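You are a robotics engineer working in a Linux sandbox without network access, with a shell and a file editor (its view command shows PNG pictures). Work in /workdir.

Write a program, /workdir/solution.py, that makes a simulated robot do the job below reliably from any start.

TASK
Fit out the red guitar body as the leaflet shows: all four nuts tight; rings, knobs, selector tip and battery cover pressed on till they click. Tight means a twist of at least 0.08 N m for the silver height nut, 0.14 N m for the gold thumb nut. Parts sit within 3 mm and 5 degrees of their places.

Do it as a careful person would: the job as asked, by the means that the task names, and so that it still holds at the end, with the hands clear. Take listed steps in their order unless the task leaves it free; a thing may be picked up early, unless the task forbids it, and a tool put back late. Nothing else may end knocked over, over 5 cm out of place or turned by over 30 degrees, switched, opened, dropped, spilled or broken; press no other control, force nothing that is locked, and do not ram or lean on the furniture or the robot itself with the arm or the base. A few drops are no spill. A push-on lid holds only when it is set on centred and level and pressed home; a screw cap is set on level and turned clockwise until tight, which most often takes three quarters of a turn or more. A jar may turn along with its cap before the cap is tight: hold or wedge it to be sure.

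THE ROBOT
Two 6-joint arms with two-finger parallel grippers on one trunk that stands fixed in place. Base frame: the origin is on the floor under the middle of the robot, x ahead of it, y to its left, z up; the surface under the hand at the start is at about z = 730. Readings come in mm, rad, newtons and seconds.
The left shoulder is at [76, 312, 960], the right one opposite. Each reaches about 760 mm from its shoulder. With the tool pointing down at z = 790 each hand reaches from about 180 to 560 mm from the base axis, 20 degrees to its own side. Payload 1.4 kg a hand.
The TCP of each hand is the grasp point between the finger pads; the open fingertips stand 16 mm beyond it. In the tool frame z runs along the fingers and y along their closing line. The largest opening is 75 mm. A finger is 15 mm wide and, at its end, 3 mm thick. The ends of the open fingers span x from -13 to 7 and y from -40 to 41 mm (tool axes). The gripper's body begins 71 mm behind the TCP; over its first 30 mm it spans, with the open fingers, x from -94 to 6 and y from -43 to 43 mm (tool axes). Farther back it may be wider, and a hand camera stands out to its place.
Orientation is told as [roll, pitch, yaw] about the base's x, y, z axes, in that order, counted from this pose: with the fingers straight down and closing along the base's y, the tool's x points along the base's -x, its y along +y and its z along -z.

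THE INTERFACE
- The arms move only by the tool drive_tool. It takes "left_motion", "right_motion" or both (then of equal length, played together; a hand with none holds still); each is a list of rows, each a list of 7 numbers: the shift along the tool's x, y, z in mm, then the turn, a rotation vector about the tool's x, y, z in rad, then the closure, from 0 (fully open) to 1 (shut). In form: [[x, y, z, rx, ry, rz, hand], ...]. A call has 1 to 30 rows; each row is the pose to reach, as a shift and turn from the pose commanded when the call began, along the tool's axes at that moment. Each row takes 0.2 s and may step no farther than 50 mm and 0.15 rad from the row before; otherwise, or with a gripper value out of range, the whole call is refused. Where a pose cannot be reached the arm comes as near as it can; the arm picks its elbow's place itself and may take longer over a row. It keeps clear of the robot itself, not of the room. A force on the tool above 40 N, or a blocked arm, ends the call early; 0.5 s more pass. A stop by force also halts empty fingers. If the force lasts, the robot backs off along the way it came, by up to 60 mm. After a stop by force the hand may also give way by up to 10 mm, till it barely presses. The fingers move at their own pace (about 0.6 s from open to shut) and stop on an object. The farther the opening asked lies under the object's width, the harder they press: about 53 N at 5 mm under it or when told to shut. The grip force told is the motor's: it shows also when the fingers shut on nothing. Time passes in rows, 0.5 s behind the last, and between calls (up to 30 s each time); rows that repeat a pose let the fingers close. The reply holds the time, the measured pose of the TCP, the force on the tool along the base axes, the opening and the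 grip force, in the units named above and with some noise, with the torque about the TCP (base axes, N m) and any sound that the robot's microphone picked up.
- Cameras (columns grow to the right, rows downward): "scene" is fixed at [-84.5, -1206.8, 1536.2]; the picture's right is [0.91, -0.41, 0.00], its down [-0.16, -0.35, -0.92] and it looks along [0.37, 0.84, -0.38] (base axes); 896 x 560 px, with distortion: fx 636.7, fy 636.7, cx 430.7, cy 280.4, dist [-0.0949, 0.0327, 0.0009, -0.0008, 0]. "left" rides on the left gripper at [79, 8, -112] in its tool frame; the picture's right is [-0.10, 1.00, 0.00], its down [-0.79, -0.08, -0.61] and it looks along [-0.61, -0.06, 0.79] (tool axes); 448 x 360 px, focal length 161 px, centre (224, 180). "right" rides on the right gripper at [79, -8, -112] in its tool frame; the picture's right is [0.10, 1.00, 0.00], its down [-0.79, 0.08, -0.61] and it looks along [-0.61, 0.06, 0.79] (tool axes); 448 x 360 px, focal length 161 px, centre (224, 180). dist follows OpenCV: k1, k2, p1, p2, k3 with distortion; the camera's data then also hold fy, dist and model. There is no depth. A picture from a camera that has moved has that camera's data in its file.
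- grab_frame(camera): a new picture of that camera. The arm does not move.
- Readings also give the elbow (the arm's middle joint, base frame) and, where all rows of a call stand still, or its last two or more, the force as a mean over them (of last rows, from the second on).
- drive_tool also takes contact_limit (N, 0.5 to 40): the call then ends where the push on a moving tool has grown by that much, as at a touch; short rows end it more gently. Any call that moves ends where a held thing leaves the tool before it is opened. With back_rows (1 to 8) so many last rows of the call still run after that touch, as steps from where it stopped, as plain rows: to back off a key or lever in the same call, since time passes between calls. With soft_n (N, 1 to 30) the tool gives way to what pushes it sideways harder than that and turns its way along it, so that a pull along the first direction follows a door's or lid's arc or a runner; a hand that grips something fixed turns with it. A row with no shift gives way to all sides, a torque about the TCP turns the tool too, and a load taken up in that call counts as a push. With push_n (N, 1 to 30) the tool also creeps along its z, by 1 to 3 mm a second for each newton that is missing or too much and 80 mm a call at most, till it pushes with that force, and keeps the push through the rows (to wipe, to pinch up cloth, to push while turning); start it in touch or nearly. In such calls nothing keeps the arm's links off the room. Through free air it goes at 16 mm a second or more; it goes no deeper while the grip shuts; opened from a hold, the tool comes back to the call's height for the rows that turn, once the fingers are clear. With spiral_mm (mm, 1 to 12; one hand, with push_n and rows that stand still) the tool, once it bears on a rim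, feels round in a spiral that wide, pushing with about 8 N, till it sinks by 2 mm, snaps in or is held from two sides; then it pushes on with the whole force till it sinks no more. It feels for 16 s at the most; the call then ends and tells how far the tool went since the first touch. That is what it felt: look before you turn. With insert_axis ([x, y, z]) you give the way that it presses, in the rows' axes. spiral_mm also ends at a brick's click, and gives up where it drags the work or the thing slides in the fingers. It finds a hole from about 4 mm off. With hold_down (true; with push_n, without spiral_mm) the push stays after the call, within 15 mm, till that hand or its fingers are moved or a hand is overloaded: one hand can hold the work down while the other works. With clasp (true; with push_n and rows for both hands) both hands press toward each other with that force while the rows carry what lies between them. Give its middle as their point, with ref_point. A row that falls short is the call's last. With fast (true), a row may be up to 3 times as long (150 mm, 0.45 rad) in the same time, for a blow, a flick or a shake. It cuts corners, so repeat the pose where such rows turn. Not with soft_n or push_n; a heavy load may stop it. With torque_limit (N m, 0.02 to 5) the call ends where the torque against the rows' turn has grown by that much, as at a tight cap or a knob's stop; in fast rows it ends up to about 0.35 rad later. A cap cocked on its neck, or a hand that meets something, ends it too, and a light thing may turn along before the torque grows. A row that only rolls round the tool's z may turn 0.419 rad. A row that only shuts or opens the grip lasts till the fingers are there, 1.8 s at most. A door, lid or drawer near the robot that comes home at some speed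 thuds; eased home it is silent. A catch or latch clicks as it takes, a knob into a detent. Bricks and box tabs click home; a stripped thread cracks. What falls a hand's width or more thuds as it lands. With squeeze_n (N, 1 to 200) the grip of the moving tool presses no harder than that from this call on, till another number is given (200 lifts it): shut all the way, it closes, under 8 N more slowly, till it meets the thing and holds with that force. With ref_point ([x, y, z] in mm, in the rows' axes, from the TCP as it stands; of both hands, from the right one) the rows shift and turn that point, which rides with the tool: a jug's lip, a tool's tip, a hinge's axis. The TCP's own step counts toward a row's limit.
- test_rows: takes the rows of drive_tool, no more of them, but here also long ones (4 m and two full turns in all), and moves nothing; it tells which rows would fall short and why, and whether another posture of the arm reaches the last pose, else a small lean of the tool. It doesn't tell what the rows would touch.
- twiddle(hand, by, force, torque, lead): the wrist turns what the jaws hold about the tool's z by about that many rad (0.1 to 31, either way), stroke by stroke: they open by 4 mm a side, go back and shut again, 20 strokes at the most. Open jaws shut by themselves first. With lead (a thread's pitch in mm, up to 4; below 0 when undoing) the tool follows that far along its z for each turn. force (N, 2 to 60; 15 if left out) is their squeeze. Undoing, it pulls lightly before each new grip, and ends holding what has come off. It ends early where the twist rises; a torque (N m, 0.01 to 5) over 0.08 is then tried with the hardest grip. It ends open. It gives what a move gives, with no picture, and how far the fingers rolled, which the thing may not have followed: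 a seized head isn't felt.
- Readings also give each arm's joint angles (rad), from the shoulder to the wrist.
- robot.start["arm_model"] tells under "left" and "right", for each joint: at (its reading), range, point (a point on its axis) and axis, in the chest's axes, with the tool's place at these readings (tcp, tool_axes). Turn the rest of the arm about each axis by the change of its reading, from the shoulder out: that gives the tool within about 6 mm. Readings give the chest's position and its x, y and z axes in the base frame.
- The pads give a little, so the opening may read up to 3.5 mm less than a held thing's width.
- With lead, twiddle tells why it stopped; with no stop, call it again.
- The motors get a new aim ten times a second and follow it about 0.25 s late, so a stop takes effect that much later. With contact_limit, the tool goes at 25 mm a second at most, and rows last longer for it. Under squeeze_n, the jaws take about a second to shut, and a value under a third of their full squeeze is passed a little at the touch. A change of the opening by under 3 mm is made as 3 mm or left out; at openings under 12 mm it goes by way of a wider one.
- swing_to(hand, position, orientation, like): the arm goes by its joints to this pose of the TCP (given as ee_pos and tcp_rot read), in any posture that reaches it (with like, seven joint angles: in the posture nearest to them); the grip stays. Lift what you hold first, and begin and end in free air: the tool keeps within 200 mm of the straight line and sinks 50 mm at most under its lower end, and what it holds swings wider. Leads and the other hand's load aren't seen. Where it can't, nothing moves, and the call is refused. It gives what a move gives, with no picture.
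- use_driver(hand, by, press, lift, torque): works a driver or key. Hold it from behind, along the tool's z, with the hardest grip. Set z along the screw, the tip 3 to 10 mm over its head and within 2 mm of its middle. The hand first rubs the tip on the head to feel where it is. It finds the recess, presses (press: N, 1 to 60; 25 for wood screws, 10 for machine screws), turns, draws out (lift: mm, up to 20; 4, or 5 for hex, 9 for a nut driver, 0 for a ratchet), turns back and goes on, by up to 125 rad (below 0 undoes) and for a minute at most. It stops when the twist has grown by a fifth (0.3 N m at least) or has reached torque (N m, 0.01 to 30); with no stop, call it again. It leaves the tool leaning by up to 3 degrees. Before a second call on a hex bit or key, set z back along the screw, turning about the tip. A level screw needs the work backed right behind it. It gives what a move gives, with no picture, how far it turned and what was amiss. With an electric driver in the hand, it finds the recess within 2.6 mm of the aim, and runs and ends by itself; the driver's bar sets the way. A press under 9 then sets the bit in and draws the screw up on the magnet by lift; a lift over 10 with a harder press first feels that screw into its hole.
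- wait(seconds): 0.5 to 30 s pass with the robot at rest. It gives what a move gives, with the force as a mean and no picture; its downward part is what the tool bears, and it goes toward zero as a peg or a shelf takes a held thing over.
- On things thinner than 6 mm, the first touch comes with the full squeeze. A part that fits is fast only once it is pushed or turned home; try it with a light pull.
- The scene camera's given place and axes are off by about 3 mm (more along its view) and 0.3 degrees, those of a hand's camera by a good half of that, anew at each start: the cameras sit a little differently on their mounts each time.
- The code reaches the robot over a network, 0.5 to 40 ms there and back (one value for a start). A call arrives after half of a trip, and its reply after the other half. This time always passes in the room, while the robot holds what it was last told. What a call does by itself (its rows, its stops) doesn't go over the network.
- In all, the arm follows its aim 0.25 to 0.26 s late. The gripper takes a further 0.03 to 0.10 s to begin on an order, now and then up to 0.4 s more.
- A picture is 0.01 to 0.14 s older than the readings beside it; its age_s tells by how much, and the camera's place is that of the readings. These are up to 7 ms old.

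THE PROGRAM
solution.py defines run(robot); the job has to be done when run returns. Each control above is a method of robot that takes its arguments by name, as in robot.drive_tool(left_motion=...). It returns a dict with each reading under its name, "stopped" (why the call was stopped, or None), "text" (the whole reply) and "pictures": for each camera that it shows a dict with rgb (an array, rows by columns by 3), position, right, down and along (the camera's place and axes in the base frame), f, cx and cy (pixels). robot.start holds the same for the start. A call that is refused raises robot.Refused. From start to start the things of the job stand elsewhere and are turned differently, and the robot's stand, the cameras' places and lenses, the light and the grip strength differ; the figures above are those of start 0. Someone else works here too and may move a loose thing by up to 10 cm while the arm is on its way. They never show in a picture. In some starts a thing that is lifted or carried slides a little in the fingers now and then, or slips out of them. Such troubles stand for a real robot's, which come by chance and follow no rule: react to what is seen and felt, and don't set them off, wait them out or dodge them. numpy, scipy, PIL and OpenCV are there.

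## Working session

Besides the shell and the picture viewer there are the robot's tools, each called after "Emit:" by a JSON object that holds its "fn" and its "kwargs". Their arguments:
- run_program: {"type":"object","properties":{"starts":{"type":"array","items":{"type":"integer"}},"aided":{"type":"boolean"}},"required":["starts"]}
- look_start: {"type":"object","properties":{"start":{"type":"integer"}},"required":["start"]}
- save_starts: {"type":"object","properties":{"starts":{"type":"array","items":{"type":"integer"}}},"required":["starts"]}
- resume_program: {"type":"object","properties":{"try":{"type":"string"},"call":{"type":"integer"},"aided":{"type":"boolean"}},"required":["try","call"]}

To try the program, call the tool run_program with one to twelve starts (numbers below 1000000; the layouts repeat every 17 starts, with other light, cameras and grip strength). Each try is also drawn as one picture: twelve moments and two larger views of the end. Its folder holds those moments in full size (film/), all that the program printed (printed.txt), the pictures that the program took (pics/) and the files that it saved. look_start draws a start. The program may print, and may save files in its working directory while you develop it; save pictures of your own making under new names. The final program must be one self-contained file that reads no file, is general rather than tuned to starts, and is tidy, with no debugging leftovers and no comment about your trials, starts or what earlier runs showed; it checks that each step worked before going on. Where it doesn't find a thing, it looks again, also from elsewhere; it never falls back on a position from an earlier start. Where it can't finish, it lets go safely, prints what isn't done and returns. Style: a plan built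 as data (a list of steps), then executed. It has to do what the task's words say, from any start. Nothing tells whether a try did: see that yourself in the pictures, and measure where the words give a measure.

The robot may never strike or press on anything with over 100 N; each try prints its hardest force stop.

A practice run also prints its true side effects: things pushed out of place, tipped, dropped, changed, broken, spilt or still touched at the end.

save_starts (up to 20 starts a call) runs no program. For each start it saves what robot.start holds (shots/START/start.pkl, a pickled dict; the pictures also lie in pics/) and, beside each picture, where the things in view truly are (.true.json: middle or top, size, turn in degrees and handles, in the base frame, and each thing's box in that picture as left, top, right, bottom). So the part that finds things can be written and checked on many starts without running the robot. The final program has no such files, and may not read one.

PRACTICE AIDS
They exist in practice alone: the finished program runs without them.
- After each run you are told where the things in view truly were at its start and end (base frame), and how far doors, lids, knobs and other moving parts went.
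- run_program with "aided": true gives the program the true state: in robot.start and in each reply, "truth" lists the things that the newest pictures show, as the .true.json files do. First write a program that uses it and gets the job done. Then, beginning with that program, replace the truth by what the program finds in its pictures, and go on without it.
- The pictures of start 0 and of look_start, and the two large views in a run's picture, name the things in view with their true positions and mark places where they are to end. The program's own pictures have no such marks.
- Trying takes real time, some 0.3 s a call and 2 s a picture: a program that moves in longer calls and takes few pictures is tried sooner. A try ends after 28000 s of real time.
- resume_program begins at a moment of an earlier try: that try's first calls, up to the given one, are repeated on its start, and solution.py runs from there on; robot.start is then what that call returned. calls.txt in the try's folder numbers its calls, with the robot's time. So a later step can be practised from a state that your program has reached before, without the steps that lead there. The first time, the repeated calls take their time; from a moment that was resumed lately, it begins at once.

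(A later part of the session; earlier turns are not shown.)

```bash
cd /workdir && cat dev/70_act.py
```

```text
# ---------------------------------------------------------------- handling the parts

HOVER = 42.0  # how far over a grasp the hand takes its last look
NUT_TURNS = 6  # from the first thread to the stop
NUT_SQUEEZE = 45
SIDE_VIEWS = ((-30, 0, 230, 0.3, 0.9, 0), (-60, 0, 210, 0.1, 1.5, 0.3), (0, -30, 210, 0.6, 0.4, -0.3),
              (-40, 0, 200, 0, -0.5, 0.3), (-30, 0, 220, 0.4, -1.4, -0.1), (-60, -20, 190, 0.7, -0.3, 0.1))
SURVEY = ((0, -190), (220, -140), (430, -140), (430, 90), (240, 90), (60, 140))  # mirrored for the left hand


class Bench:
    """The two hands, what is known of the parts, and the skills to handle them."""

    def __init__(self, robot):
        self.hands = [Hand(robot, side) for side in ("left", "right")]
        self.parts, self.busy, self.chart, self.bare = [], None, None, Ground([])
        self.body_marks = {name: (shape, np.eye(4)) for name, shape in {**POCKETS, "posts": POSTS}.items()}
        self.fixed_marks = [(BOARD_EDGE, np.eye(4)), *self.body_marks.values()]
        self.shift = np.eye(4)  # how far the body has moved between its pegs
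        self.trying, self.failed = None, []  # tool poses

    @property
    def clicks(self):
        return sum(hand.clicks for hand in self.hands)

    def ground(self, *without):
        return Ground([part for part in self.parts if part not in without], self.failed)

    def use(self, hand):
        """Get the other hand out of the way."""
        if self.busy not in (None, hand):
            self.busy.travel(PARKED, 0)
        self.busy = hand

    # Looking

    def screens(self):
        return FIXTURES + [(part.kind.shape, part.pose) for part in self.parts if part.fitted]

    def look(self, hand):
        """A picture that puts the hand into the frame of the board."""
        view = hand.look()
        learn_from(hand, view, self.fixed_marks, self.screens())
        return view

    def look_at_body(self, hand):
        """A picture that puts the hand into the frame of the body."""
        view = hand.look()
        found = learn_from(hand, view, list(self.body_marks.values()), self.screens(), self.shift, BODY_PLAY)
        if found is not None:
            self.shift = levelled(found, 0)
        return view

    def watch(self, hand):
        """Look, and bring the list of the loose parts in line with what is seen."""
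        view = self.look(hand)
        self.chart.add(view, self.screens())
        earlier, self.parts = self.parts, [part for part in self.parts if part.fitted]
        for kind in KINDS:
            taken = [part.place for part in self.parts if part.kind is kind]
            for spot in self.chart.spots(kind, taken, kind.count - len(taken)):
                same = [part for part in earlier if part.kind is kind and part not in self.parts
                        and np.linalg.norm((part.place - spot)[:2]) < 14 + 0.3 * kind.radius]
                part = same[0] if same else Part(kind, resting(kind, np.eye(3), spot))
                distance = np.linalg.norm(view.eye - spot)
                if distance < min(0.75 * part.seen_at, 330) and view.shows(spot[None] + 7 * Z, 12)[0]:
                    part.pose, part.seen_at = locate(kind, [view], self.bare, spot, False)[1], distance
                self.parts.append(part)
        return view

    def face(self, hand, target, distance, *angles, floor=SAFE_Z):
        """Turn a hand's camera on a spot; False if the arm can't."""
        goal = hand.reachable_gaze(np.array(target, float), distance, *angles, floor=floor)
        if goal is not None:
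            self.use(hand)
            hand.opening = FULL_OPENING
            hand.travel(goal, 4)
        return goal is not None

    def watch_spot(self, hand, *how, **options):
        return self.watch(hand) if self.face(hand, *how, **options) else None

    def survey(self, hand, turn=0.0):
        for x, y in SURVEY:
            self.watch_spot(hand, (-hand.chain.mirror * x, y, BOARD_Z - BODY_Z), 240, 0.1, turn)

    def start_up(self):
        """Let each arm learn where it truly is over the body, and find the parts."""
        for hand in sorted(self.hands, key=lambda hand: hand.q[0]):
            hand.travel(PARKED, 0)
        for hand in self.hands:
            self.use(hand)
            hand.relax()
            hand.geometry.fit_mount([hand.robot.start["pictures"][hand.side]], FULL_OPENING)
            find_body(hand, self.fixed_marks)
            hand.ground, self.chart = self.bare, self.chart or Chart(self.bare, hand.geometry.body)
            for x, y, *how in SIDE_VIEWS:
                self.watch_spot(hand, (x, y, 0), *how)
            self.survey(hand)
        del self.fixed_marks[1:]

    def nearest_hand(self, place):
        return min(self.hands, key=lambda hand: np.linalg.norm(place - hand.shoulder) - 60 * (hand is self.busy))

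    def find(self, kind, near=None):
        """A loose part of this kind; if none is known, the bench is searched again from other sides."""
        for turn in (0.9, -0.9, 0.0, None):
            loose = [part for part in self.parts if part.kind is kind and not part.fitted]
            if loose:
                return loose[0] if near is None else min(loose, key=lambda part: np.linalg.norm(part.place - near))
            if turn is not None:
                say(f"  searching for the {kind.name}")
                self.chart.weight *= 0.1
                for hand in sorted(self.hands, key=lambda hand: hand is not self.busy):
                    self.watch_spot(hand, (-40, 0, 0), 220, 0.1, turn)
                    self.survey(hand, turn)
        raise Trouble(f"no {kind.name} was found")

    def examine(self, part, views, ground):
        """Find a loose part's pose in these views; False unless they all show it there."""
        kind = part.kind
        part.pose = locate(kind, views, ground, part.place)[1]
        likeness = np.array([Likeness(kind, [view], part.place).of(part.pose) for view in views])
        edges = np.array([fit([view], kind.shape, part.pose, spread(0.5, 0.01), (2,)).score for view in views])
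        shown = ((likeness > max(0.15, 0.3 * likeness.max())) | (edges > 0.5)).all() and likeness.max() > 0.15
        part.seen_at = 0 if shown else 200
        say(f"  seen {likeness.round(2).tolist()} {edges.round(2).tolist()} {part.place} T{np.degrees(angle(part.pose[:3, 2], Z)):.0f} {against_truth(self.busy, part)}")
        return shown

    # Taking and setting down

    def sight(self, step, goal, near, move_cost):
        """Look at a loose part from aside and from over it; gives the part and the move that takes it."""
        kind, hand, blocked = step.kind, None, 0
        for turn in (0.8, -0.8, 0.0) * 3:
            part = self.find(kind, near)
            if hand is None or np.linalg.norm(part.place - near) > 60:
                hand = self.nearest_hand(part.place)
            near, move = part.place, None
            views = [self.watch_spot(hand, near, 175, 0.0, turn, floor=near[2] + 45)]
            if views[0] is None:
                self.chart.forget(kind, near, kind.radius + 20)
                self.parts.remove(part)
            while part in self.parts and len(views) < 5:
                ground, planned = self.ground(part), part.pose
                if not self.examine(part, views[-3:], ground):
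                    break
                pose = kind.nearest(part.pose, planned)
                if move and apart(pose, planned, 25) < 2.5:
                    part.pose, move.tool = pose, pose @ inv(planned) @ move.tool
                    return part, move
                earlier, move = move, plan_move(self.hands, ground, part, step, goal, hand, move_cost)
                if move is None:
                    blocked += 1
                    if blocked % 2 == 0:
                        near = self.slide(part)
                    break
                if move.hand is not hand:
                    hand = move.hand
                    break
                if earlier and apart(earlier.tool, move.tool) < 20:
                    return part, move
                hand.opening = ground.opening(hand.geometry, move.tool, move.width)
                hand.travel(raised(move.tool, HOVER), 3)
                views.append(self.watch(hand))
        raise Trouble(f"no way was found to take the {kind.name}")

    def touch(self, hand, tool, look):
        """Set shut fingers on a thing."""
        self.use(hand)
        hand.opening, self.trying = 0.0, tool
        hand.travel(raised(tool, HOVER), 3)
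        look(hand)
        hand.settle(raised(tool, 10), 1.5)
        hand.glide(tool)

    def slide(self, part):
        """Draw a part that can't be taken where it lies over the bench; gives where it should be then."""
        ground = self.ground(part)
        shift = plan_slide(self.hands, ground, part)
        if shift is None:
            raise Trouble(f"there is no room to take the {part.kind.name}")
        _, hand, tool = plan_touch(self.hands, ground, top_of(part), shift)
        say(f"  slide by {shift} {hand.side} tilt {np.degrees(angle(tool[:3, 2], -Z)):.0f}")
        self.touch(hand, tool, self.look)
        for share in np.linspace(0, 1, int(np.linalg.norm(shift) / 40) + 2):
            miss = hand.glide(frame(share * shift) @ tool, 4 * (0.5 * unit(share * shift) - Z), shake=0)
            say(f"    miss {miss[:3]} {reading(hand)}")
        hand.rise(HOVER)
        self.chart.forget(part.kind, part.place, part.kind.radius + 25)
        self.parts.remove(part)
        self.watch_spot(hand, part.place + shift, 230)
        return part.place + shift

    def pick(self, part, move):
        hand, self.trying = move.hand, move.tool
        hand.opening = self.ground(part).opening(hand.geometry, move.tool, move.width)
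        hand.settle(raised(move.tool, 18), 1.5)
        miss = hand.glide(move.tool)
        if np.linalg.norm(miss[:3]) > 2:
            miss = hand.glide(move.tool, shake=1.4)
        say(f"  {hand.side} tilt {np.degrees(angle(move.tool[:3, 2], -Z)):.0f} final {move.final} opening {hand.opening:.0f} miss {miss[:3]}")
        if np.linalg.norm(miss[:3]) > 4:
            raise Trouble(f"the fingers did not get round the {part.kind.name}")
        hand.grip(0, squeeze_n=200)
        say(f"  width {hand.width} of {move.width}")
        if not -3.6 < hand.width - move.width < 2.5 or hand.width < 1:
            raise Trouble(f"the {part.kind.name} did not lie between the fingers as planned")
        hand.load, hand.hold = part, inv(move.tool) @ part.pose
        hand.hold[::2, 3] = (inv(hand.pose) @ part.pose)[::2, 3]
        self.chart.forget(part.kind, part.place, part.kind.radius + 25)
        hand.rise(35)
        self.trying = None
        self.refit_load(hand, self.look(hand))

    def refit_load(self, hand, view):
        """Bring the hold up to date with a picture; gives how far the load has moved in the fingers."""
        part, start, R = hand.load, view.tool @ hand.hold, view.tool[:3, :3]
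        sight = unit(start[:3, 3] - view.eye)
        cov = in_axes(R, spread([1.2, 0.5, 1.2], [0.01, 0.02, 0.015]))
        cov[:3, :3] -= 0.9 * np.outer(cov[:3, :3] @ sight, cov[:3, :3] @ sight) / (sight @ cov[:3, :3] @ sight)
        result = fit([view], part.kind.shape, start, cov, (4, 3, 2))
        likeness, steps = Likeness(part.kind, [view], start[:3, 3]), RANDOM.normal(size=(300, 2))
        slid = evolve(likeness, Rotation.from_rotvec(steps[:, :1] * 0.15 * R[:, 1]).as_matrix() @ start[:3, :3],
                      start[:3, 3] + steps[:, 1:] * 4 * Z, 1.5 * Z, 0.06 * R[:, 1], (1.2, 1.2, 0.5, 0.5, 0.5), along=True)
        other = fit([view], part.kind.shape, slid, cov, (2, 2))
        gain = likeness.of(other.pose) - likeness.of(result.pose)
        if gain > 0.15 and other.score > result.score + 0.08:
            result = other
        moved = apart(start, result.pose, part.kind.radius)
        note(tag="load", twist=twist_to(hand.hold, inv(view.tool) @ result.pose), score=result.score, pose=result.pose, view=view.pose, kind=part.kind.name)
        if result.score > 0.3:
            hand.hold = inv(view.tool) @ result.pose
        part.pose = view.tool @ hand.hold
        say(f"    load {result.score:.2f} value {likeness.of(result.pose):.2f} gain {gain:.2f} moved {moved:.1f} {against_truth(hand, part)}")
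        return moved

    def put(self, hand, target):
        """Set the load down on the bench, aslant if it has to be and will fall upright."""
        part = hand.load
        kind, ground = part.kind, self.ground(part)
        spot = np.r_[target[:2, 3], ground.height(target[:2, 3])]
        slants = np.linspace(-1, 1, 17) * kind.topple * (target[2, 2] > 0.9)
        turns = [target @ alike @ frame(R=rot(slant * hand.hold[1, :3])) for slant in slants for alike in kind.alike]
        tools = np.array([resting(kind, T[:3, :3], spot) for T in turns]) @ inv(hand.hold)
        cost, lift = pose_costs(hand, ground, tools, hand.width, 4, spare=0.02)
        cost += 5 * np.abs(slants).repeat(len(kind.alike))
        if not np.isfinite(cost.min()):
            raise Trouble(f"the {kind.name} can't be set down in this hold")
        tool = raised(tools[cost.argmin()], lift[cost.argmin()])
        hand.travel(raised(tool, 25), 1)
        hand.settle(raised(tool, 12), 2.5)
        miss = hand.glide(tool)
        say(f"  put at {spot} tilt {np.degrees(angle(tool[:3, 2], -Z)):.0f} slant {np.degrees(slants[cost.argmin() // len(kind.alike)]):.0f} lift {lift[cost.argmin()]:.1f} miss {miss[:3]}")
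        self.let_go(hand)
        self.parts.remove(part)
        hand.rise(HOVER)
        self.watch(hand)
        return spot

    def let_go(self, hand):
        part, hand.load = hand.load, None
        for opening in (hand.width + 5, self.ground(part).opening(hand.geometry, hand.pose, hand.width + 1)):
            hand.grip(opening)

    def fetch(self, step, goal):
        """Take a part in a hold in which it can be fitted, setting it down between holds if need be; gives the hand."""
        near = None
        for moves in range(7):
            part, move = self.sight(step, goal, near, MOVE_COST * (1 + moves))
            self.pick(part, move)
            if move.final:
                return move.hand
            near = self.put(move.hand, move.target)
        raise Trouble(f"no good hold of the {step.kind.name} was found")

    def recover(self):
        """After a trouble, rise clear, and set a part that is still held down on the bench."""
        hand = self.busy
        hand.relax()
        if hand.load and hand.width < 1:
            say("  lost the load")
            self.parts.remove(hand.load)
            hand.load = None
        elif self.trying is not None:
            self.failed.append(self.trying)
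        place, self.trying = hand.pose[:3, 3], None
        if hand.load is None and hand.opening == 0:
            hand.grip(hand.width + 2 * LEAST_ROOM, squeeze_n=200)
        with contextlib.suppress(Trouble):
            hand.rise(max(-hand.headroom(hand.pose), 5))
        if hand.load is None:
            self.watch_spot(hand, [*place[:2], BOARD_Z - BODY_Z], 230)
            return
        self.refit_load(hand, self.look(hand))
        targets = self.ground(hand.load).rests(hand.load.kind, hand.geometry.body)
        for target in sorted(targets, key=lambda T: np.linalg.norm(T[:3, 3] - place) - 300 * T[2, 2]):
            with contextlib.suppress(Trouble):
                if hand.load:
                    self.put(hand, target)

    # Fitting

    def refit_base(self, hand, view, part):
        cov = spread([1.0, 1.0, 0.3], [0.003, 0.003, 0.02]) + hand.geometry.doubt(hand.q, hand.lag, part.place)
        result = fit([view], part.kind.shape, part.pose, cov, (3, 2, 2), screens=self.screens())
        note(tag="fit", score=result.score, pose=result.pose, view=view.pose, kind=part.kind.name)
        say(f"    base {result.score:.2f} {result.pose[:3, 3]}")
        return result.pose if result.score > 0.4 else part.pose

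    def insert(self, hand, step, base):
        """Bring the load over its place and dab it on the rim, each time where the hole most likely is, till it sinks in."""
        part = hand.load
        tools = step.goal(base) @ part.kind.alike @ inv(hand.hold)
        cost, lift = pose_costs(hand, self.ground(part), tools, hand.width, step.drop + 1, spare=0.02)
        if not np.isfinite(cost.min()):
            raise Trouble(f"the {part.kind.name} can't be brought to its place in this hold")
        tool, lift = tools[cost.argmin()], lift[cost.argmin()]
        goal, self.trying = tool @ hand.hold, tool
        say(f"  fitting at tilt {np.degrees(angle(tool[:3, 2], -Z)):.0f} lift {lift:.1f}")

        def aim():
            view = self.look_at_body(hand)
            moved = self.refit_load(hand, view)
            shift = self.refit_base(hand, view, base) @ inv(base.pose) if base else np.eye(4)
            return frame(apply(shift, goal[:3, 3]), levelled(shift, 0)[:3, :3] @ goal[:3, :3]) @ inv(hand.hold), moved

        top, enough = step.entry, min(0.6 * step.entry, 5.0)
        hand.travel(raised(tool, top + 22), 3)
        hand.settle(raised(aim()[0], top + 9), 2)
        grid = np.stack(np.meshgrid(*[np.arange(-5, 5.1, 0.25)] * 2), -1)
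        far = (grid ** 2).sum(-1)
        belief = fresh = np.exp(-far / (2 * 1.1 ** 2)) + 0.05 * np.exp(-far / (2 * 2.5 ** 2))
        for attempt in range(24):
            tool, moved = aim()
            belief = fresh if moved > 2.5 else belief
            feeling = attempt == 0 and step.entry < 6
            offset = 4.5 * unit(tool[:2, 1]) if feeling else grid.reshape(-1, 2)[cv2.GaussianBlur(belief, (0, 0), 3).argmax()]
            landed, now = self.dab(hand, tool, offset, top, 1 if feeling else 4)
            say(f"  dab {attempt} aim {offset} top {top:.1f} landed {landed} now {now}")
            if now[2] < top - enough and np.linalg.norm(now[:2]) < 7 and not feeling:
                return self.sink(hand, tool, lift)
            belief = belief * (1 - 0.6 * np.exp(-(((grid - landed[:2]) ** 2).sum(-1) / 1.2 ** 2) ** 2))
            top = now[2] if feeling else max(top, min(now[2], top + 2))
            hand.glide(raised(hand.pose, top + 7 - now[2]), shake=0)
        raise Trouble(f"the {part.kind.name} did not go in")

    def dab(self, hand, tool, offset, top, stirs):
        """Come down on one spot and stir; gives where the tool landed and where it got to, from its goal."""
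        hand.settle(hand.over(frame(tool[:3, 3] + [*offset, top], tool[:3, :3]), 5), 1.2)
        hand.dip(hand.pose[2, 3] - tool[2, 3] - top + 2.5)
        landed = now = twist_to(tool, hand.pose)[:3]
        for _ in range(stirs):
            before = now[2]
            hand.wiggle()
            now = twist_to(tool, hand.pose)[:3]
            if now[2] < top - 6 or before - now[2] < 0.7:
                break
        return landed, now

    def sink(self, hand, tool, lift):
        """Lower a load that has entered its hole, as far as the fingers can follow."""
        goal = frame([*hand.pose[:2, 3], tool[2, 3] + lift], tool[:3, :3])
        left = hand.glide(raised(goal, -1.5))[2] - 1.5 if hand.pose[2, 3] > goal[2, 3] + 2 else 0
        for force in (2, 4, 6, 8):
            say(f"  sink left {left:.1f} {reading(hand)}")
            if left < 1.5:
                break
            hand.wiggle(force, 4)
            left = hand.pose[2, 3] - goal[2, 3]
        if left > 4:
            raise Trouble(f"the {hand.load.kind.name} stuck on its way in")

    def press_home(self, hand, point=None):
        """Press harder and harder till there is a click."""
        clicks = self.clicks
        for force in range(12, 49, 6):
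            if hand.press(force, point) > 33 or self.clicks > clicks:
                break

    def place(self, step):
        """Fetch a part, put it in its place, press it on if it is to click, and let go; gives the part."""
        base = next((part for part in self.parts if part.fitted and part.kind is step.on), None)
        hand = self.fetch(step, step.goal(base))
        part, clicks = hand.load, self.clicks
        try:
            self.insert(hand, step, base)
            if step.clicks and self.clicks == clicks:
                self.press_home(hand)
        except Trouble:
            if not step.clicks or self.clicks == clicks:
                raise
        self.let_go(hand)
        part.pose, part.seat, part.fitted, self.trying = step.goal(base), frame(step.seat), True, None
        part.clicked = self.clicks > clicks
        hand.rise(HOVER)
        return part

    def inspect(self, part, home):
        """Where a part truly sits that should be at home, from one view or, in doubt, from more; None if it is not there."""
        hand, kind, views = self.busy, part.kind, []
        cov = spread([0.8, 0.8, 4], [0.05, 0.05, 0.02])
        for turn in (None, 1.2, -1.2):
            if turn is None or self.face(hand, home[:3, 3], 150, 0.2, turn):
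                views.append(self.look_at_body(hand))
                fits = [fit(views, kind.shape, raised(home, high), cov, (3, 2, 2), home, self.screens())
                        for high in (0, 3, 7, 12)]
                best = max(fits, key=lambda result: result.score - 0.015 * apart(result.pose, home, 20))
                note(tag="fit", score=best.score, pose=best.pose, view=views[-1].pose, kind=kind.name)
                say(f"  inspect {best.score:.2f} n {best.amount:.0f} like {Likeness(kind, views, home[:3, 3]).of(best.pose):.2f} off {twist_to(home, best.pose) * [1, 1, 1, 57, 57, 57]} {truth_only(hand, part)}")
                if best.score > 0.4 and sits(best.pose, home):
                    break
        return best.pose if best.score > 0.4 or Likeness(kind, views, home[:3, 3]).of(best.pose) > 0 else None

    def poke(self, part, side, to_click):
        """Press on a part's top, toward this side, with shut fingers."""
        point = top_of(part, side)
        _, hand, tool = plan_touch(self.hands, self.ground(part), point)
        if hand is None:
            return
        say(f"  poke at {point} {hand.side} tilt {np.degrees(angle(tool[:3, 2], -Z)):.0f}")
        clicks = self.clicks
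        self.touch(hand, tool, self.look_at_body)
        if to_click:
            self.press_home(hand, apply(inv(tool), point))
        else:
            hand.wiggle(5, 2)
        part.clicked |= self.clicks > clicks
        hand.rise(HOVER)
        hand.grip(40)

    def make_sure(self, part, step):
        """See that a part sits in its place and has clicked if it should; if not, help it down, or give it up as loose."""
        home = part.pose
        for side in (0 * X, X, -X, None):
            pose = self.inspect(part, home)
            sitting = pose is not None and sits(pose, home)
            if part.clicked or sitting and not step.clicks or part.turned and pose is not None:
                if step.covers:
                    part.pose = levelled(pose, home[2, 3]) if sitting else home
                    self.body_marks[step.covers] = (part.kind.shape, part.pose)
                return
            if pose is None or side is None:
                break
            uphill = unit(-pose[:3, 2] * [1, 1, 0] + 0.05 * side) * (pose[2, 2] < 0.997 or side.any())
            part.pose = pose
            try:
                self.poke(part, 0.6 * part.kind.radius * uphill, step.clicks)
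            finally:
                part.pose = home
        self.parts.remove(part)
        raise Trouble(f"the {part.kind.name} did not come to sit in its place")

    def tighten(self, nut, step):
        """Screw a nut down, stroke by stroke, till its twist stops the hand twice running."""
        plan = plan_stroke(self.hands, self.ground(nut), nut)
        if plan is None:
            raise Trouble(f"no way was found to turn the {nut.kind.name}")
        hand, tool, turn = plan
        centre, width, whole, stops = nut.seat[:3, 3], nut.kind.pinches[0].width, 2 * np.pi * NUT_TURNS, 0
        self.use(hand)
        hand.opening, self.trying = width + 2 * NUT_ROOM, tool
        hand.travel(raised(tool, HOVER), 3)
        say(f"  strokes {hand.side} tilt {np.degrees(angle(tool[:3, 2], -Z)):.0f} turn {np.degrees(turn):.0f}")
        for stroke in range(int(1.5 * whole / turn) + 6):
            if stroke == 0 or stops:
                self.look_at_body(hand)
            high = step.thread * max(0, 1 - (nut.turned + turn / 2) / whole)
            start, nut.pose = raised(tool, high), raised(nut.seat, high)
            hand.settle(raised(start, 12), 2.5)
            miss = hand.glide(start)
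            hand.grip(0, squeeze_n=NUT_SQUEEZE)
            if abs(hand.width - width + 1) > 2.6:
                raise Trouble(f"the {nut.kind.name} was not between the fingers")
            before = hand.pose
            through = hand.circle(start, centre, -turn, 2.0, torque_limit=step.twist + 0.08)
            swung = hand.pose @ inv(before)
            made = (1 - np.arctan2(swung[1, 0], swung[0, 0])) % (2 * np.pi) - 1
            nut.turned += made
            stops = 0 if through else stops + 1 if made < 0.35 else 1
            say(f"    turned {nut.turned / 2 / np.pi:.2f} made {made:.2f} stops {stops} miss {miss[:3]} w {hand.width} {last_stroke()} {truth_only(hand, nut)}")
            hand.grip(width + 2 * NUT_ROOM, squeeze_n=200)
            end = frame(centre, rot(-made * Z)) @ frame(-centre) @ raised(start, 18)
            hand.glide(end, shake=0, step=8)
            if stops >= (2 if nut.turned > 0.975 * whole else 5):
                hand.rise(HOVER - 18)
                nut.pose, self.trying = nut.seat, None
                pose = self.inspect(nut, nut.seat)
                if pose is None or pose[2, 3] < centre[2] + 2.5:
                    return
                raise Trouble(f"the {nut.kind.name} stuck before it was down")
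            hand.circle(end, centre, made)
        raise Trouble(f"the {nut.kind.name} did not come tight")


def sits(pose, home):
    miss = twist_to(home, pose)
    return np.linalg.norm(miss[:3]) < 2.5 and np.linalg.norm(miss[3:]) < 0.08
```

```bash
cd /workdir && cat dev/45_hand.py dev/80_job.py exp/full.py exp/rec.py build.py
```

```text
# ---------------------------------------------------------------- driving a hand

SAFE_Z = 56.0  # over the body's top face, nothing of the job stands this high
PARKED = np.array([-0.75, 0.05, 1.75, 1.35, 1.57, 0.0])
SHAKE = FRICTION * [1, 1, -1, 1, 1, 1]
USUAL_TRIM = np.array([0, -4, -6, 1, 0, 0]) * 1e-3
STIFFNESS = np.array([80, 80, 80, 10, 10, 10]) * 1e3  # N mm per rad
HAND_CORNERS = np.array([[x, y, z] for x, z in ((7, 16), (-6, 16), (-94, -71), (100, -100)) for y in (-40, 40)], float)


class Trouble(Exception):
    """A step did not go as it should."""


class Hand:
    """One arm with its gripper and camera. Poses are the true ones, in the guitar body's frame."""

    def __init__(self, robot, side):
        self.robot, self.side = robot, side
        self.geometry = Geometry(robot.start, side)
        self.chain, self.given_mount = self.geometry.chain, self.geometry.mount
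        self.opening, self.load, self.hold = FULL_OPENING, None, None
        self.clicks, self.ground = 0, None
        self.bias = np.eye(4)  # what the last picture added to the pose that the geometry gives
        self.take(robot.start)
        self.aim, self.trim = self.q, USUAL_TRIM

    def take(self, reply):
        self.reply = reply
        self.q = self.chain.inverse(read_pose(reply, self.side))
        self.width = reply[self.side + "_width"]
        self.listen(reply)

    def listen(self, reply):
        self.clicks += bool(re.search("heard:.*(snap|click)", reply.get("text", "")))
        note(tag="text", text=extra(reply.get("text", "")))

    @property
    def lag(self):
        return float(np.clip(self.aim[0] - self.q[0], -0.008, 0.008))

    @property
    def pose(self):
        return self.bias @ self.geometry.tool(self.q, self.lag)

    @property
    def shoulder(self):
        return apply(inv(self.geometry.body), self.chain.shoulder)

    def joints(self, goal):
        """The joint angles for a pose; at the end of the arm's reach the tool leans a little to get there."""
        axis = unit(cross(goal[:3, 3] - self.shoulder, Z))
        for lean in np.arange(0, 0.3, 0.005):
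            q = self.geometry.joints(inv(self.bias) @ nudge(goal, np.r_[0, 0, 0, lean * axis]))
            if q[2] > 0.49 and self.chain.room(q) > -0.1:
                return np.clip(q, self.chain.low + 0.035, self.chain.high - 0.035)
        raise Trouble("a pose was out of reach")

    def play(self, path, **options):
        """Run through these joint angles, one a row. False if the robot stopped on the way."""
        closure = 1 - self.opening / FULL_OPENING
        for i in range(0, len(path), 24):
            back = inv(self.chain.forward(self.aim))
            steps = [back @ self.chain.forward(q) for q in path[i:i + 24]]
            rows = [[*T[:3, 3].tolist(), *rotvec(T[:3, :3]).tolist(), closure] for T in steps]
            self.take(self.robot.drive_tool(**{self.side + "_motion": rows}, **options))
            self.aim = path[i + len(rows) - 1]
            if self.reply["stopped"] or "out of reach" in self.reply["text"]:
                self.relax()
                return False
        return True

    def relax(self):
        """Command the pose that the hand is in, so that it presses on nothing."""
        self.aim, side = self.q, self.side
        with contextlib.suppress(self.robot.Refused):
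            self.take(self.robot.swing_to(hand=side, position=self.reply[side + "_ee_pos"],
                                          orientation=self.reply[side + "_tcp_rot"],
                                          like=self.reply[side + "_joint angles"]))

    def grip(self, opening, **options):
        self.opening = float(np.clip(opening, 0, FULL_OPENING))
        return self.play([self.aim], **options)

    def paced(self, path, step=40.0, turn=0.11):
        """Rows along a path of joint angles from the present aim, with a gentle start and end."""
        path = np.array([self.aim, *path])
        poses = [self.chain.forward(q) for q in path]
        moves = np.array([twist_to(a, b) for a, b in zip(poses, poses[1:])])
        cost = np.maximum(np.linalg.norm(moves[:, :3], axis=1) / step, np.linalg.norm(moves[:, 3:], axis=1) / turn)
        done = np.r_[0, np.cumsum(cost + 1e-6)]
        n = int(np.ceil(done[-1])) + 1
        share = np.cumsum(np.minimum(np.minimum(np.arange(n) + 0.5, n - 0.5 - np.arange(n)), 1))
        return list(np.array([np.interp(share / share[-1] * done[-1], done, column) for column in path.T]).T)

    def line(self, start, goal, n=6):
        twist = twist_to(start, goal)
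        return [self.joints(nudge(start, twist * t)) for t in np.linspace(0, 1, n + 1)[1:]]

    def lowest(self, T):
        points = HAND_CORNERS if self.load is None else np.vstack([HAND_CORNERS, apply(self.hold, self.load.kind.corners)])
        return apply(T, points)[:, 2].min()

    def headroom(self, T, floor=SAFE_Z):
        """How far the hand at this pose stays over a floor and over the things that stand fixed on the bench."""
        above = self.ground.clearance(self.geometry, T[None], self.opening)[1, 0] if self.ground else np.inf
        return min(self.lowest(T) - floor, above)

    def travel(self, goal, rest=2):
        """Go through free air, high over the work; the goal is a pose or joint angles."""
        far = goal.ndim == 1 or np.linalg.norm(twist_to(self.pose, goal) * [1, 1, 0, 60, 60, 60]) > 30
        if far:
            self.bias = np.eye(4)
        end, path = goal if goal.ndim == 1 else self.joints(goal), []
        for q in np.linspace(self.aim, end, 13 * far):
            T = self.geometry.tool(q)
            with contextlib.suppress(Trouble):
                path.append(q if self.headroom(T) > 0 else self.joints(raised(T, -self.headroom(T))))
        if not self.play(self.paced(path + [end]) + [end] * rest):
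            raise Trouble("the arm was stopped on its way")
        if far and rest:
            self.relax()

    def rise(self, height):
        self.glide(raised(self.pose, height), shake=0, step=8)

    def glide(self, goal, force=None, shake=1.0, step=5.0):
        """Go straight to a pose, leading each joint by its friction, and shake the joints to rest on it."""
        start = self.pose
        way = twist_to(start, goal)
        n = int(np.ceil(max(np.linalg.norm(way[:3]) / step, np.linalg.norm(way[3:]) / 0.06)))
        line = np.array([self.q, *self.line(start, goal, n)])
        path = list(line[1:] + FRICTION * np.clip(np.diff(line, axis=0) * n / 0.002, -1, 1))
        if shake:
            path += [line[-1] + shake * s * SHAKE for s in np.repeat([1.1, -1.0, 0.9, -0.8], 2)] + [line[-1]]
        lead = self.trim + (0 if force is None else self.strain(force))
        if not self.play(self.in_rows([q + lead for q in path + path[-1:] * (0 if shake else 2)])):
            raise Trouble("the hand was stopped")
        return twist_to(goal, self.pose)

    def settle(self, goal, within=0.8, step=10.0):
        """Come to rest on a pose in free air, learning what the joints fall short by."""
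        for i in range(4):
            miss = self.glide(goal, shake=1.3 if i else 1.1, step=step)
            self.trim = np.clip(self.trim + 0.6 * (self.joints(goal) - self.q), -FRICTION, FRICTION)
            if np.linalg.norm(miss[:3] * [1, 1, 0.5]) < within:
                break

    def rates(self):
        """How the TCP moves with each joint."""
        return self.geometry.body[:3, :3].T @ self.chain.jacobian(self.q)[:3]

    def dip(self, depth):
        """Go down (or up) a little by the shoulder alone, which alone keeps its line in spite of the friction."""
        turn, aim = -depth / self.rates()[2, 1], self.aim.copy()
        aim[1] = self.q[1] + self.trim[1] + np.sign(turn) * FRICTION[1]
        if not self.play([aim + share * turn * np.eye(6)[1] for share in (0, 0.33, 0.67, 1)]):
            raise Trouble("the hand was stopped")

    def over(self, goal, height):
        """The pose from which a dip by this height ends on the goal."""
        way = self.rates()[:, 1]
        return frame(goal[:3, 3] + way * height / way[2], goal[:3, :3])

    def circle(self, start, centre, turn, force=0.0, **options):
        """Turn the tool about the upright line through the centre, from the start pose. False if it was stopped."""
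        n = int(abs(turn) / 0.11) + 1
        about = [frame(centre, rot(t * Z)) @ frame(-centre) for t in np.linspace(0, turn, n + 1)]
        line = np.array([self.joints(T @ start) for T in about])
        path = line + FRICTION * np.clip(np.gradient(line, axis=0) / 0.004, -1, 1) + self.trim
        if force:
            path += [self.strain(-force * Z, apply(inv(start), centre), q) for q in line]
        return self.play(self.in_rows(path), **options)

    def wiggle(self, force=2.0, size=3.0, rows=12):
        """Push down with the shoulder and the elbow, and stir the wrist so that the load slides into a hole."""
        strain = self.strain(-force * Z)
        aim = self.q + self.trim + strain + FRICTION * np.sign(strain) * [0, 1, 0, 0, 0, 0]
        turns = np.arange(rows) * np.pi / 2.5
        stir = size * np.sin(np.linspace(0.5, np.pi, rows))[:, None] ** 0.5 * FRICTION
        stir *= np.c_[np.zeros((rows, 3)), np.cos(turns), np.sin(turns), 0.7 * np.cos(1.6 * turns)]
        self.play(self.in_rows(aim + stir))

    def strain(self, force, point=None, q=None):
        """How far each joint's command has to lead so that a point of the tool pushes with this force."""
        q = self.q if q is None else q
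        point = point if point is not None else np.zeros(3) if self.load is None else self.hold[:3, 3]
        jacobian = self.chain.jacobian(q, apply(self.chain.forward(q), point))[:3]
        return jacobian.T @ (self.geometry.body[:3, :3] @ force) / STIFFNESS

    def press(self, force, point=None):
        """Push straight down with a force that grows and fades; gives the force that was read."""
        rest, strain = self.q + self.trim, self.strain(-force * Z, point)
        if not self.play(self.in_rows([rest + strain * s for s in (*np.linspace(0, 1, 7)[1:], 1, 1)])):
            return np.inf
        felt = np.linalg.norm(self.reply[self.side + "_ft_force"])
        say(f"    press {force} {reading(self)}")
        self.play(self.in_rows([rest + strain * s for s in (0.7, 0.35, 0, 0)]))
        return felt

    def in_rows(self, path):
        """The path, with steps that are too long for a row cut up."""
        rows, last = [], self.aim
        for q in path:
            move = twist_to(self.chain.forward(last), self.chain.forward(q))
            n = int(max(np.linalg.norm(move[:3]) / 42, np.linalg.norm(move[3:]) / 0.13)) + 1
            rows += list(np.linspace(last, q, n + 1)[1:])
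            last = q
        return rows

    def look(self):
        reply = self.robot.grab_frame(camera=self.side)
        picture = reply["pictures"][self.side]
        self.listen(reply)
        self.q, self.bias = self.chain.inverse(camera_pose(picture) @ inv(self.given_mount)), np.eye(4)
        T = self.pose
        pieces = hand_pieces(self.width) + ([(self.load.kind.shape, self.hold)] if self.load else [])
        view = View(picture, T @ self.geometry.mount, [(shape, T @ local) for shape, local in pieces])
        view.tool = T
        return view

    def gaze(self, target, distance, tilt, turn=0.0, lean=0.0):
        """The tool pose from which the camera sees the target clear of the fingers."""
        out = target - self.shoulder
        R = rot(np.arctan2(out[1], out[0]) * Z) @ rot(lean * X) @ rot(-tilt * Y) @ rot(turn * Z) @ DOWN
        return frame(target - R @ (self.geometry.mount[:3, 3] + distance * unit(np.array([-0.17, 0, 1]))), R)

    def reachable_gaze(self, target, distance, tilt=0.0, turn=0.0, lean=0.0, floor=SAFE_Z):
        """The gaze nearest to the one asked that the arm can take, or None."""
        for more in (0, 0.15, -0.15, 0.3, -0.3, 0.45, 0.6, 0.75, 0.9):
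            for farther in (0, 25, 50, 80):
                T = self.gaze(target, distance + farther, tilt + more, turn, lean)
                if self.chain.room(self.geometry.rough_joints(T)) > 0.08 and self.headroom(T, floor) > 0:
                    return T
        return None


# ---------------------------------------------------------------- the job


@dataclass(eq=False)
class Step:
    """One part of the leaflet, and how it goes on."""
    number: int  # of the leaflet's picture
    kind: Kind
    seat: tuple  # the part's middle when it is home
    entry: float  # how far over its seat, or its first thread, it meets the rim
    drop: float = 0.0  # how far over its seat it may be let go
    thread: float = 0.0  # how far it is screwed down
    twist: float = 0.0  # and with how many N m at least
    clicks: bool = False
    on: Kind = None  # the fitted part that it goes onto and is lined up with
    covers: str = None  # the pocket that it hides

    def goal(self, base=None):
        """Where the part goes in; on a base, it follows that one's play."""
        pose = frame(np.add(self.seat, self.thread * Z))
        return pose if base is None else base.pose @ inv(base.seat) @ pose


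PLAN = [
    Step(2, HEIGHT_NUT, (BRIDGE_X, BRIDGE_Y, 6), 14.5, drop=2, thread=5, twist=0.08),
    Step(2, HEIGHT_NUT, (BRIDGE_X, -BRIDGE_Y, 6), 14.5, drop=2, thread=5, twist=0.08),
    Step(2, TAILPIECE, (TAIL_X, 0, 9), 22.5, drop=6),
    Step(3, BRIDGE, (BRIDGE_X, 0, 15), 11.5, drop=4),
    Step(3, THUMB_NUT, (TAIL_X, TAIL_Y, 22), 3.2, thread=6, twist=0.14),
    Step(3, THUMB_NUT, (TAIL_X, -TAIL_Y, 22), 3.2, thread=6, twist=0.14),
    Step(4, SILVER_PICKUP, (PICKUP_X[0], 0, -1), 14, drop=6, covers="silver pickup"),
    Step(4, BLACK_PICKUP, (PICKUP_X[1], 0, -1), 14, drop=6, covers="black pickup"),
    Step(5, RING, (PICKUP_X[0], 0, 4), 11.6, clicks=True, on=SILVER_PICKUP),
    Step(5, RING, (PICKUP_X[1], 0, 4), 11.6, clicks=True, on=BLACK_PICKUP),
    Step(6, BATTERY, (*BATTERY_AT, -14), 22.5, drop=16),
    Step(6, SELECTOR, (*SELECTOR_AT, 5), 16, drop=5, covers="selector"),
    Step(6, PLATE, (*PLATE_AT, 2), 14.5, drop=5, covers="plate"),
    Step(7, COVER, (*BATTERY_AT, 5), 4, clicks=True, covers="battery"),
    Step(7, TIP, (*SELECTOR_AT, 23.5), 11.5, clicks=True, on=SELECTOR),
    Step(7, KNOB, (PLATE_AT[0] + SHAFT_X, PLATE_AT[1], 15), 12, clicks=True, on=PLATE),
    Step(7, KNOB, (PLATE_AT[0] - SHAFT_X, PLATE_AT[1], 15), 12, clicks=True, on=PLATE),
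]
TRIES = 5


def do_step(bench, step):
    """Carry one step out, with new tries after troubles."""
    part = None
    for tries_left in reversed(range(TRIES)):
        try:
            if part not in bench.parts:
                part = bench.place(step)
            bench.make_sure(part, step)
            if step.thread:
                bench.tighten(part, step)
            return
        except Trouble as trouble:
            say(f"  TROUBLE {trouble} | {last_stop()}")
            with contextlib.suppress(Trouble):
                bench.recover()
            if not tries_left:
                raise Trouble(f"at step {step.number} of the leaflet, {trouble}") from trouble


def run(robot):
    bench, left = Bench(robot), list(PLAN)
    try:
        bench.start_up()
        say(known_parts(bench))
        while left:
            do_step(bench, left[0])
            del left[0]
    except Trouble as trouble:
        print(f"Stopped: {trouble}.")
    for hand in sorted(bench.hands, key=lambda hand: hand is not bench.busy):
        with contextlib.suppress(Trouble):
            hand.travel(PARKED)
    print("Not done: " + ", ".join(step.kind.name for step in left) if left else "The guitar is fitted out.")
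T0 = time.time(); real_run = run; BENCH = []
_init = Bench.__init__
def _new(self, robot): _init(self, robot); BENCH.append(self)
Bench.__init__ = _new
NAMES = {'black guitar pickup': BLACK_PICKUP, 'silver guitar pickup': SILVER_PICKUP, 'silver guitar bridge': BRIDGE, 'gold tailpiece': TAILPIECE, 'silver control plate': PLATE, 'pickup selector': SELECTOR, 'blue preamp battery': BATTERY, 'cream pickup ring': RING, 'silver height nut': HEIGHT_NUT, 'gold thumb nut': THUMB_NUT, 'black control knob': KNOB, 'orange selector tip': TIP, 'black battery cover': COVER}
def say(text): open('say.txt', 'a').write(text + '\n'); note(tag='say', text=text)
def extra(text): return ' | '.join(l for l in text.split('\n') if not l.startswith(('left_', 'right_', 'chest', 'head', 't:', 'left joints', 'right joints', 'truth')))[:300]
def reading(hand):
    r = hand.reply; s = hand.side
    return 'z %.1f F %s w %.1f' % (hand.pose[2, 3], r[s + '_ft_force'], hand.width)
def _true(hand, part):
    b = hand.geometry.body; B = frame([1.35, .9, 0]) @ inv(frame([467 + 50 * round((b[0, 3] - 467) / 50), 42 + 50 * round((b[1, 3] - 42) / 50), 778], rot(-np.pi / 2 * Z)))
    ts = [(apply(B, t['centre']), t) for t in hand.robot.truth or [] if NAMES.get(t['name']) is part.kind]
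    return min(ts, key=lambda a: np.linalg.norm(a[0] - part.place)) if ts else (None, None)
def against_truth(hand, part):
    p, t = _true(hand, part)
    return '' if t is None else 'err %s trueT %s' % (part.place - p, t.get('tilt'))
def truth_only(hand, part):
    if not hand.robot.start.get('truth'): return ''
    p, t = _true(hand, part)
    return '' if t is None else 'true %s yaw %s T %s' % (p, t['yaw'], t.get('tilt'))
def known_parts(bench):
    seen = {}
    for e in LOG:
        for t in (e.get('reply') or {}).get('truth') or []: seen[(t['name'], tuple(np.round(np.array(t['centre']) / 8)))] = t
    h = bench.hands[0]; keep = h.robot.truth; h.robot.truth = list(seen.values()); out = []
    for p in bench.parts:
        q, t = _true(h, p)
        if t is not None and np.linalg.norm(q - p.place) > 8: out.append('%s off %.0f' % (p.kind.name, np.linalg.norm(q - p.place)))
    h.robot.truth = keep
    return 'body %s known %d %s' % (h.geometry.body[:2, 3], len(bench.parts), out)
def run(robot):
    robot = Rec(robot)
    try: real_run(robot)
    except Exception: say(traceback.format_exc()); print('CRASH')
    say('end t %.0f call %d real %.0f cpu %.0f' % (robot.t, robot.n, time.time() - T0, time.process_time()))
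    dump(robot, BENCH[0].hands)
def last_stroke():
    e = [e for e in LOG if e['call'] == 'drive_tool'][-1]; r = e['reply']; side = 'left' if 'left_motion' in e['args'] else 'right'
    return 'Tz %s %s' % (r[side + '_wrist_torque'][2], (r['stopped'] or '')[:60])
def last_stop():
    for e in LOG[::-1][:12]:
        if e['call'] == 'drive_tool' and (e['reply']['stopped'] or 'out of reach' in e['reply']['text']): return extra(e['reply']['text'])
    return ''
FAILED, BUGS = [], []
_do_step = do_step
def do_step(bench, step):
    robot = bench.hands[0].robot
    say(f"{step.kind.name} t {robot.t:.0f} call {robot.n} real {time.time() - T0:.0f} cpu {time.process_time():.0f}")
    if step.on in FAILED: return
    try: return _do_step(bench, step)
    except Trouble as error: say(f'  FAILED {error}'); print('FAILED', step.kind.name)
    except Exception:
        say('  BUG ' + traceback.format_exc()[-700:]); print('BUG', step.kind.name); BUGS.append(1)
        if len(BUGS) > 1: raise
        with contextlib.suppress(Trouble): bench.recover()
    FAILED.append(step.kind)


import pickle, time, traceback
LOG = []
np.set_printoptions(suppress=True, precision=1, linewidth=200)
class Rec:
    "records every call"
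    def __init__(s, robot):
        s.r, s.start, s.Refused, s.n, s.truth, s.t = robot, robot.start, robot.Refused, 0, robot.start.get('truth'), 0
    def __getattr__(s, name):
        def call(**kw):
            rep = getattr(s.r, name)(**kw); s.n += 1; s.t = rep.get('t', s.t)
            if rep.get('truth'): s.truth = rep['truth']
            keep = dict(rep)
            if keep.get('pictures'): keep['pictures'] = {c: {**p, 'rgb': cv2.imencode('.png', np.ascontiguousarray(p['rgb']), [cv2.IMWRITE_PNG_COMPRESSION, 1])[1]} for c, p in keep['pictures'].items()}
            LOG.append(dict(n=s.n, call=name, args=kw, reply=keep))
            return rep
        return call
def note(**kw):
    if kw.get('tag') == 'text':
        if 'heard' in kw['text']: say('    ' + kw['text'][kw['text'].index('heard'):][:60])
    else: LOG.append(dict(call='note', **kw))
def dump(robot, hands):
    pickle.dump(dict(log=LOG, start=robot.start, geo={h.side: {k: v for k, v in h.geometry.__dict__.items() if k != 'chain'} for h in hands}), open('log.pkl', 'wb'))
import glob,sys
def source(extra=()):
    return ''.join(open(f).read() for f in sorted(glob.glob('/workdir/dev/[0-9][0-9]_*.py'))+list(extra))
if __name__=='__main__':
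    open('/workdir/solution.py','w').write(source(sys.argv[1:]))
```

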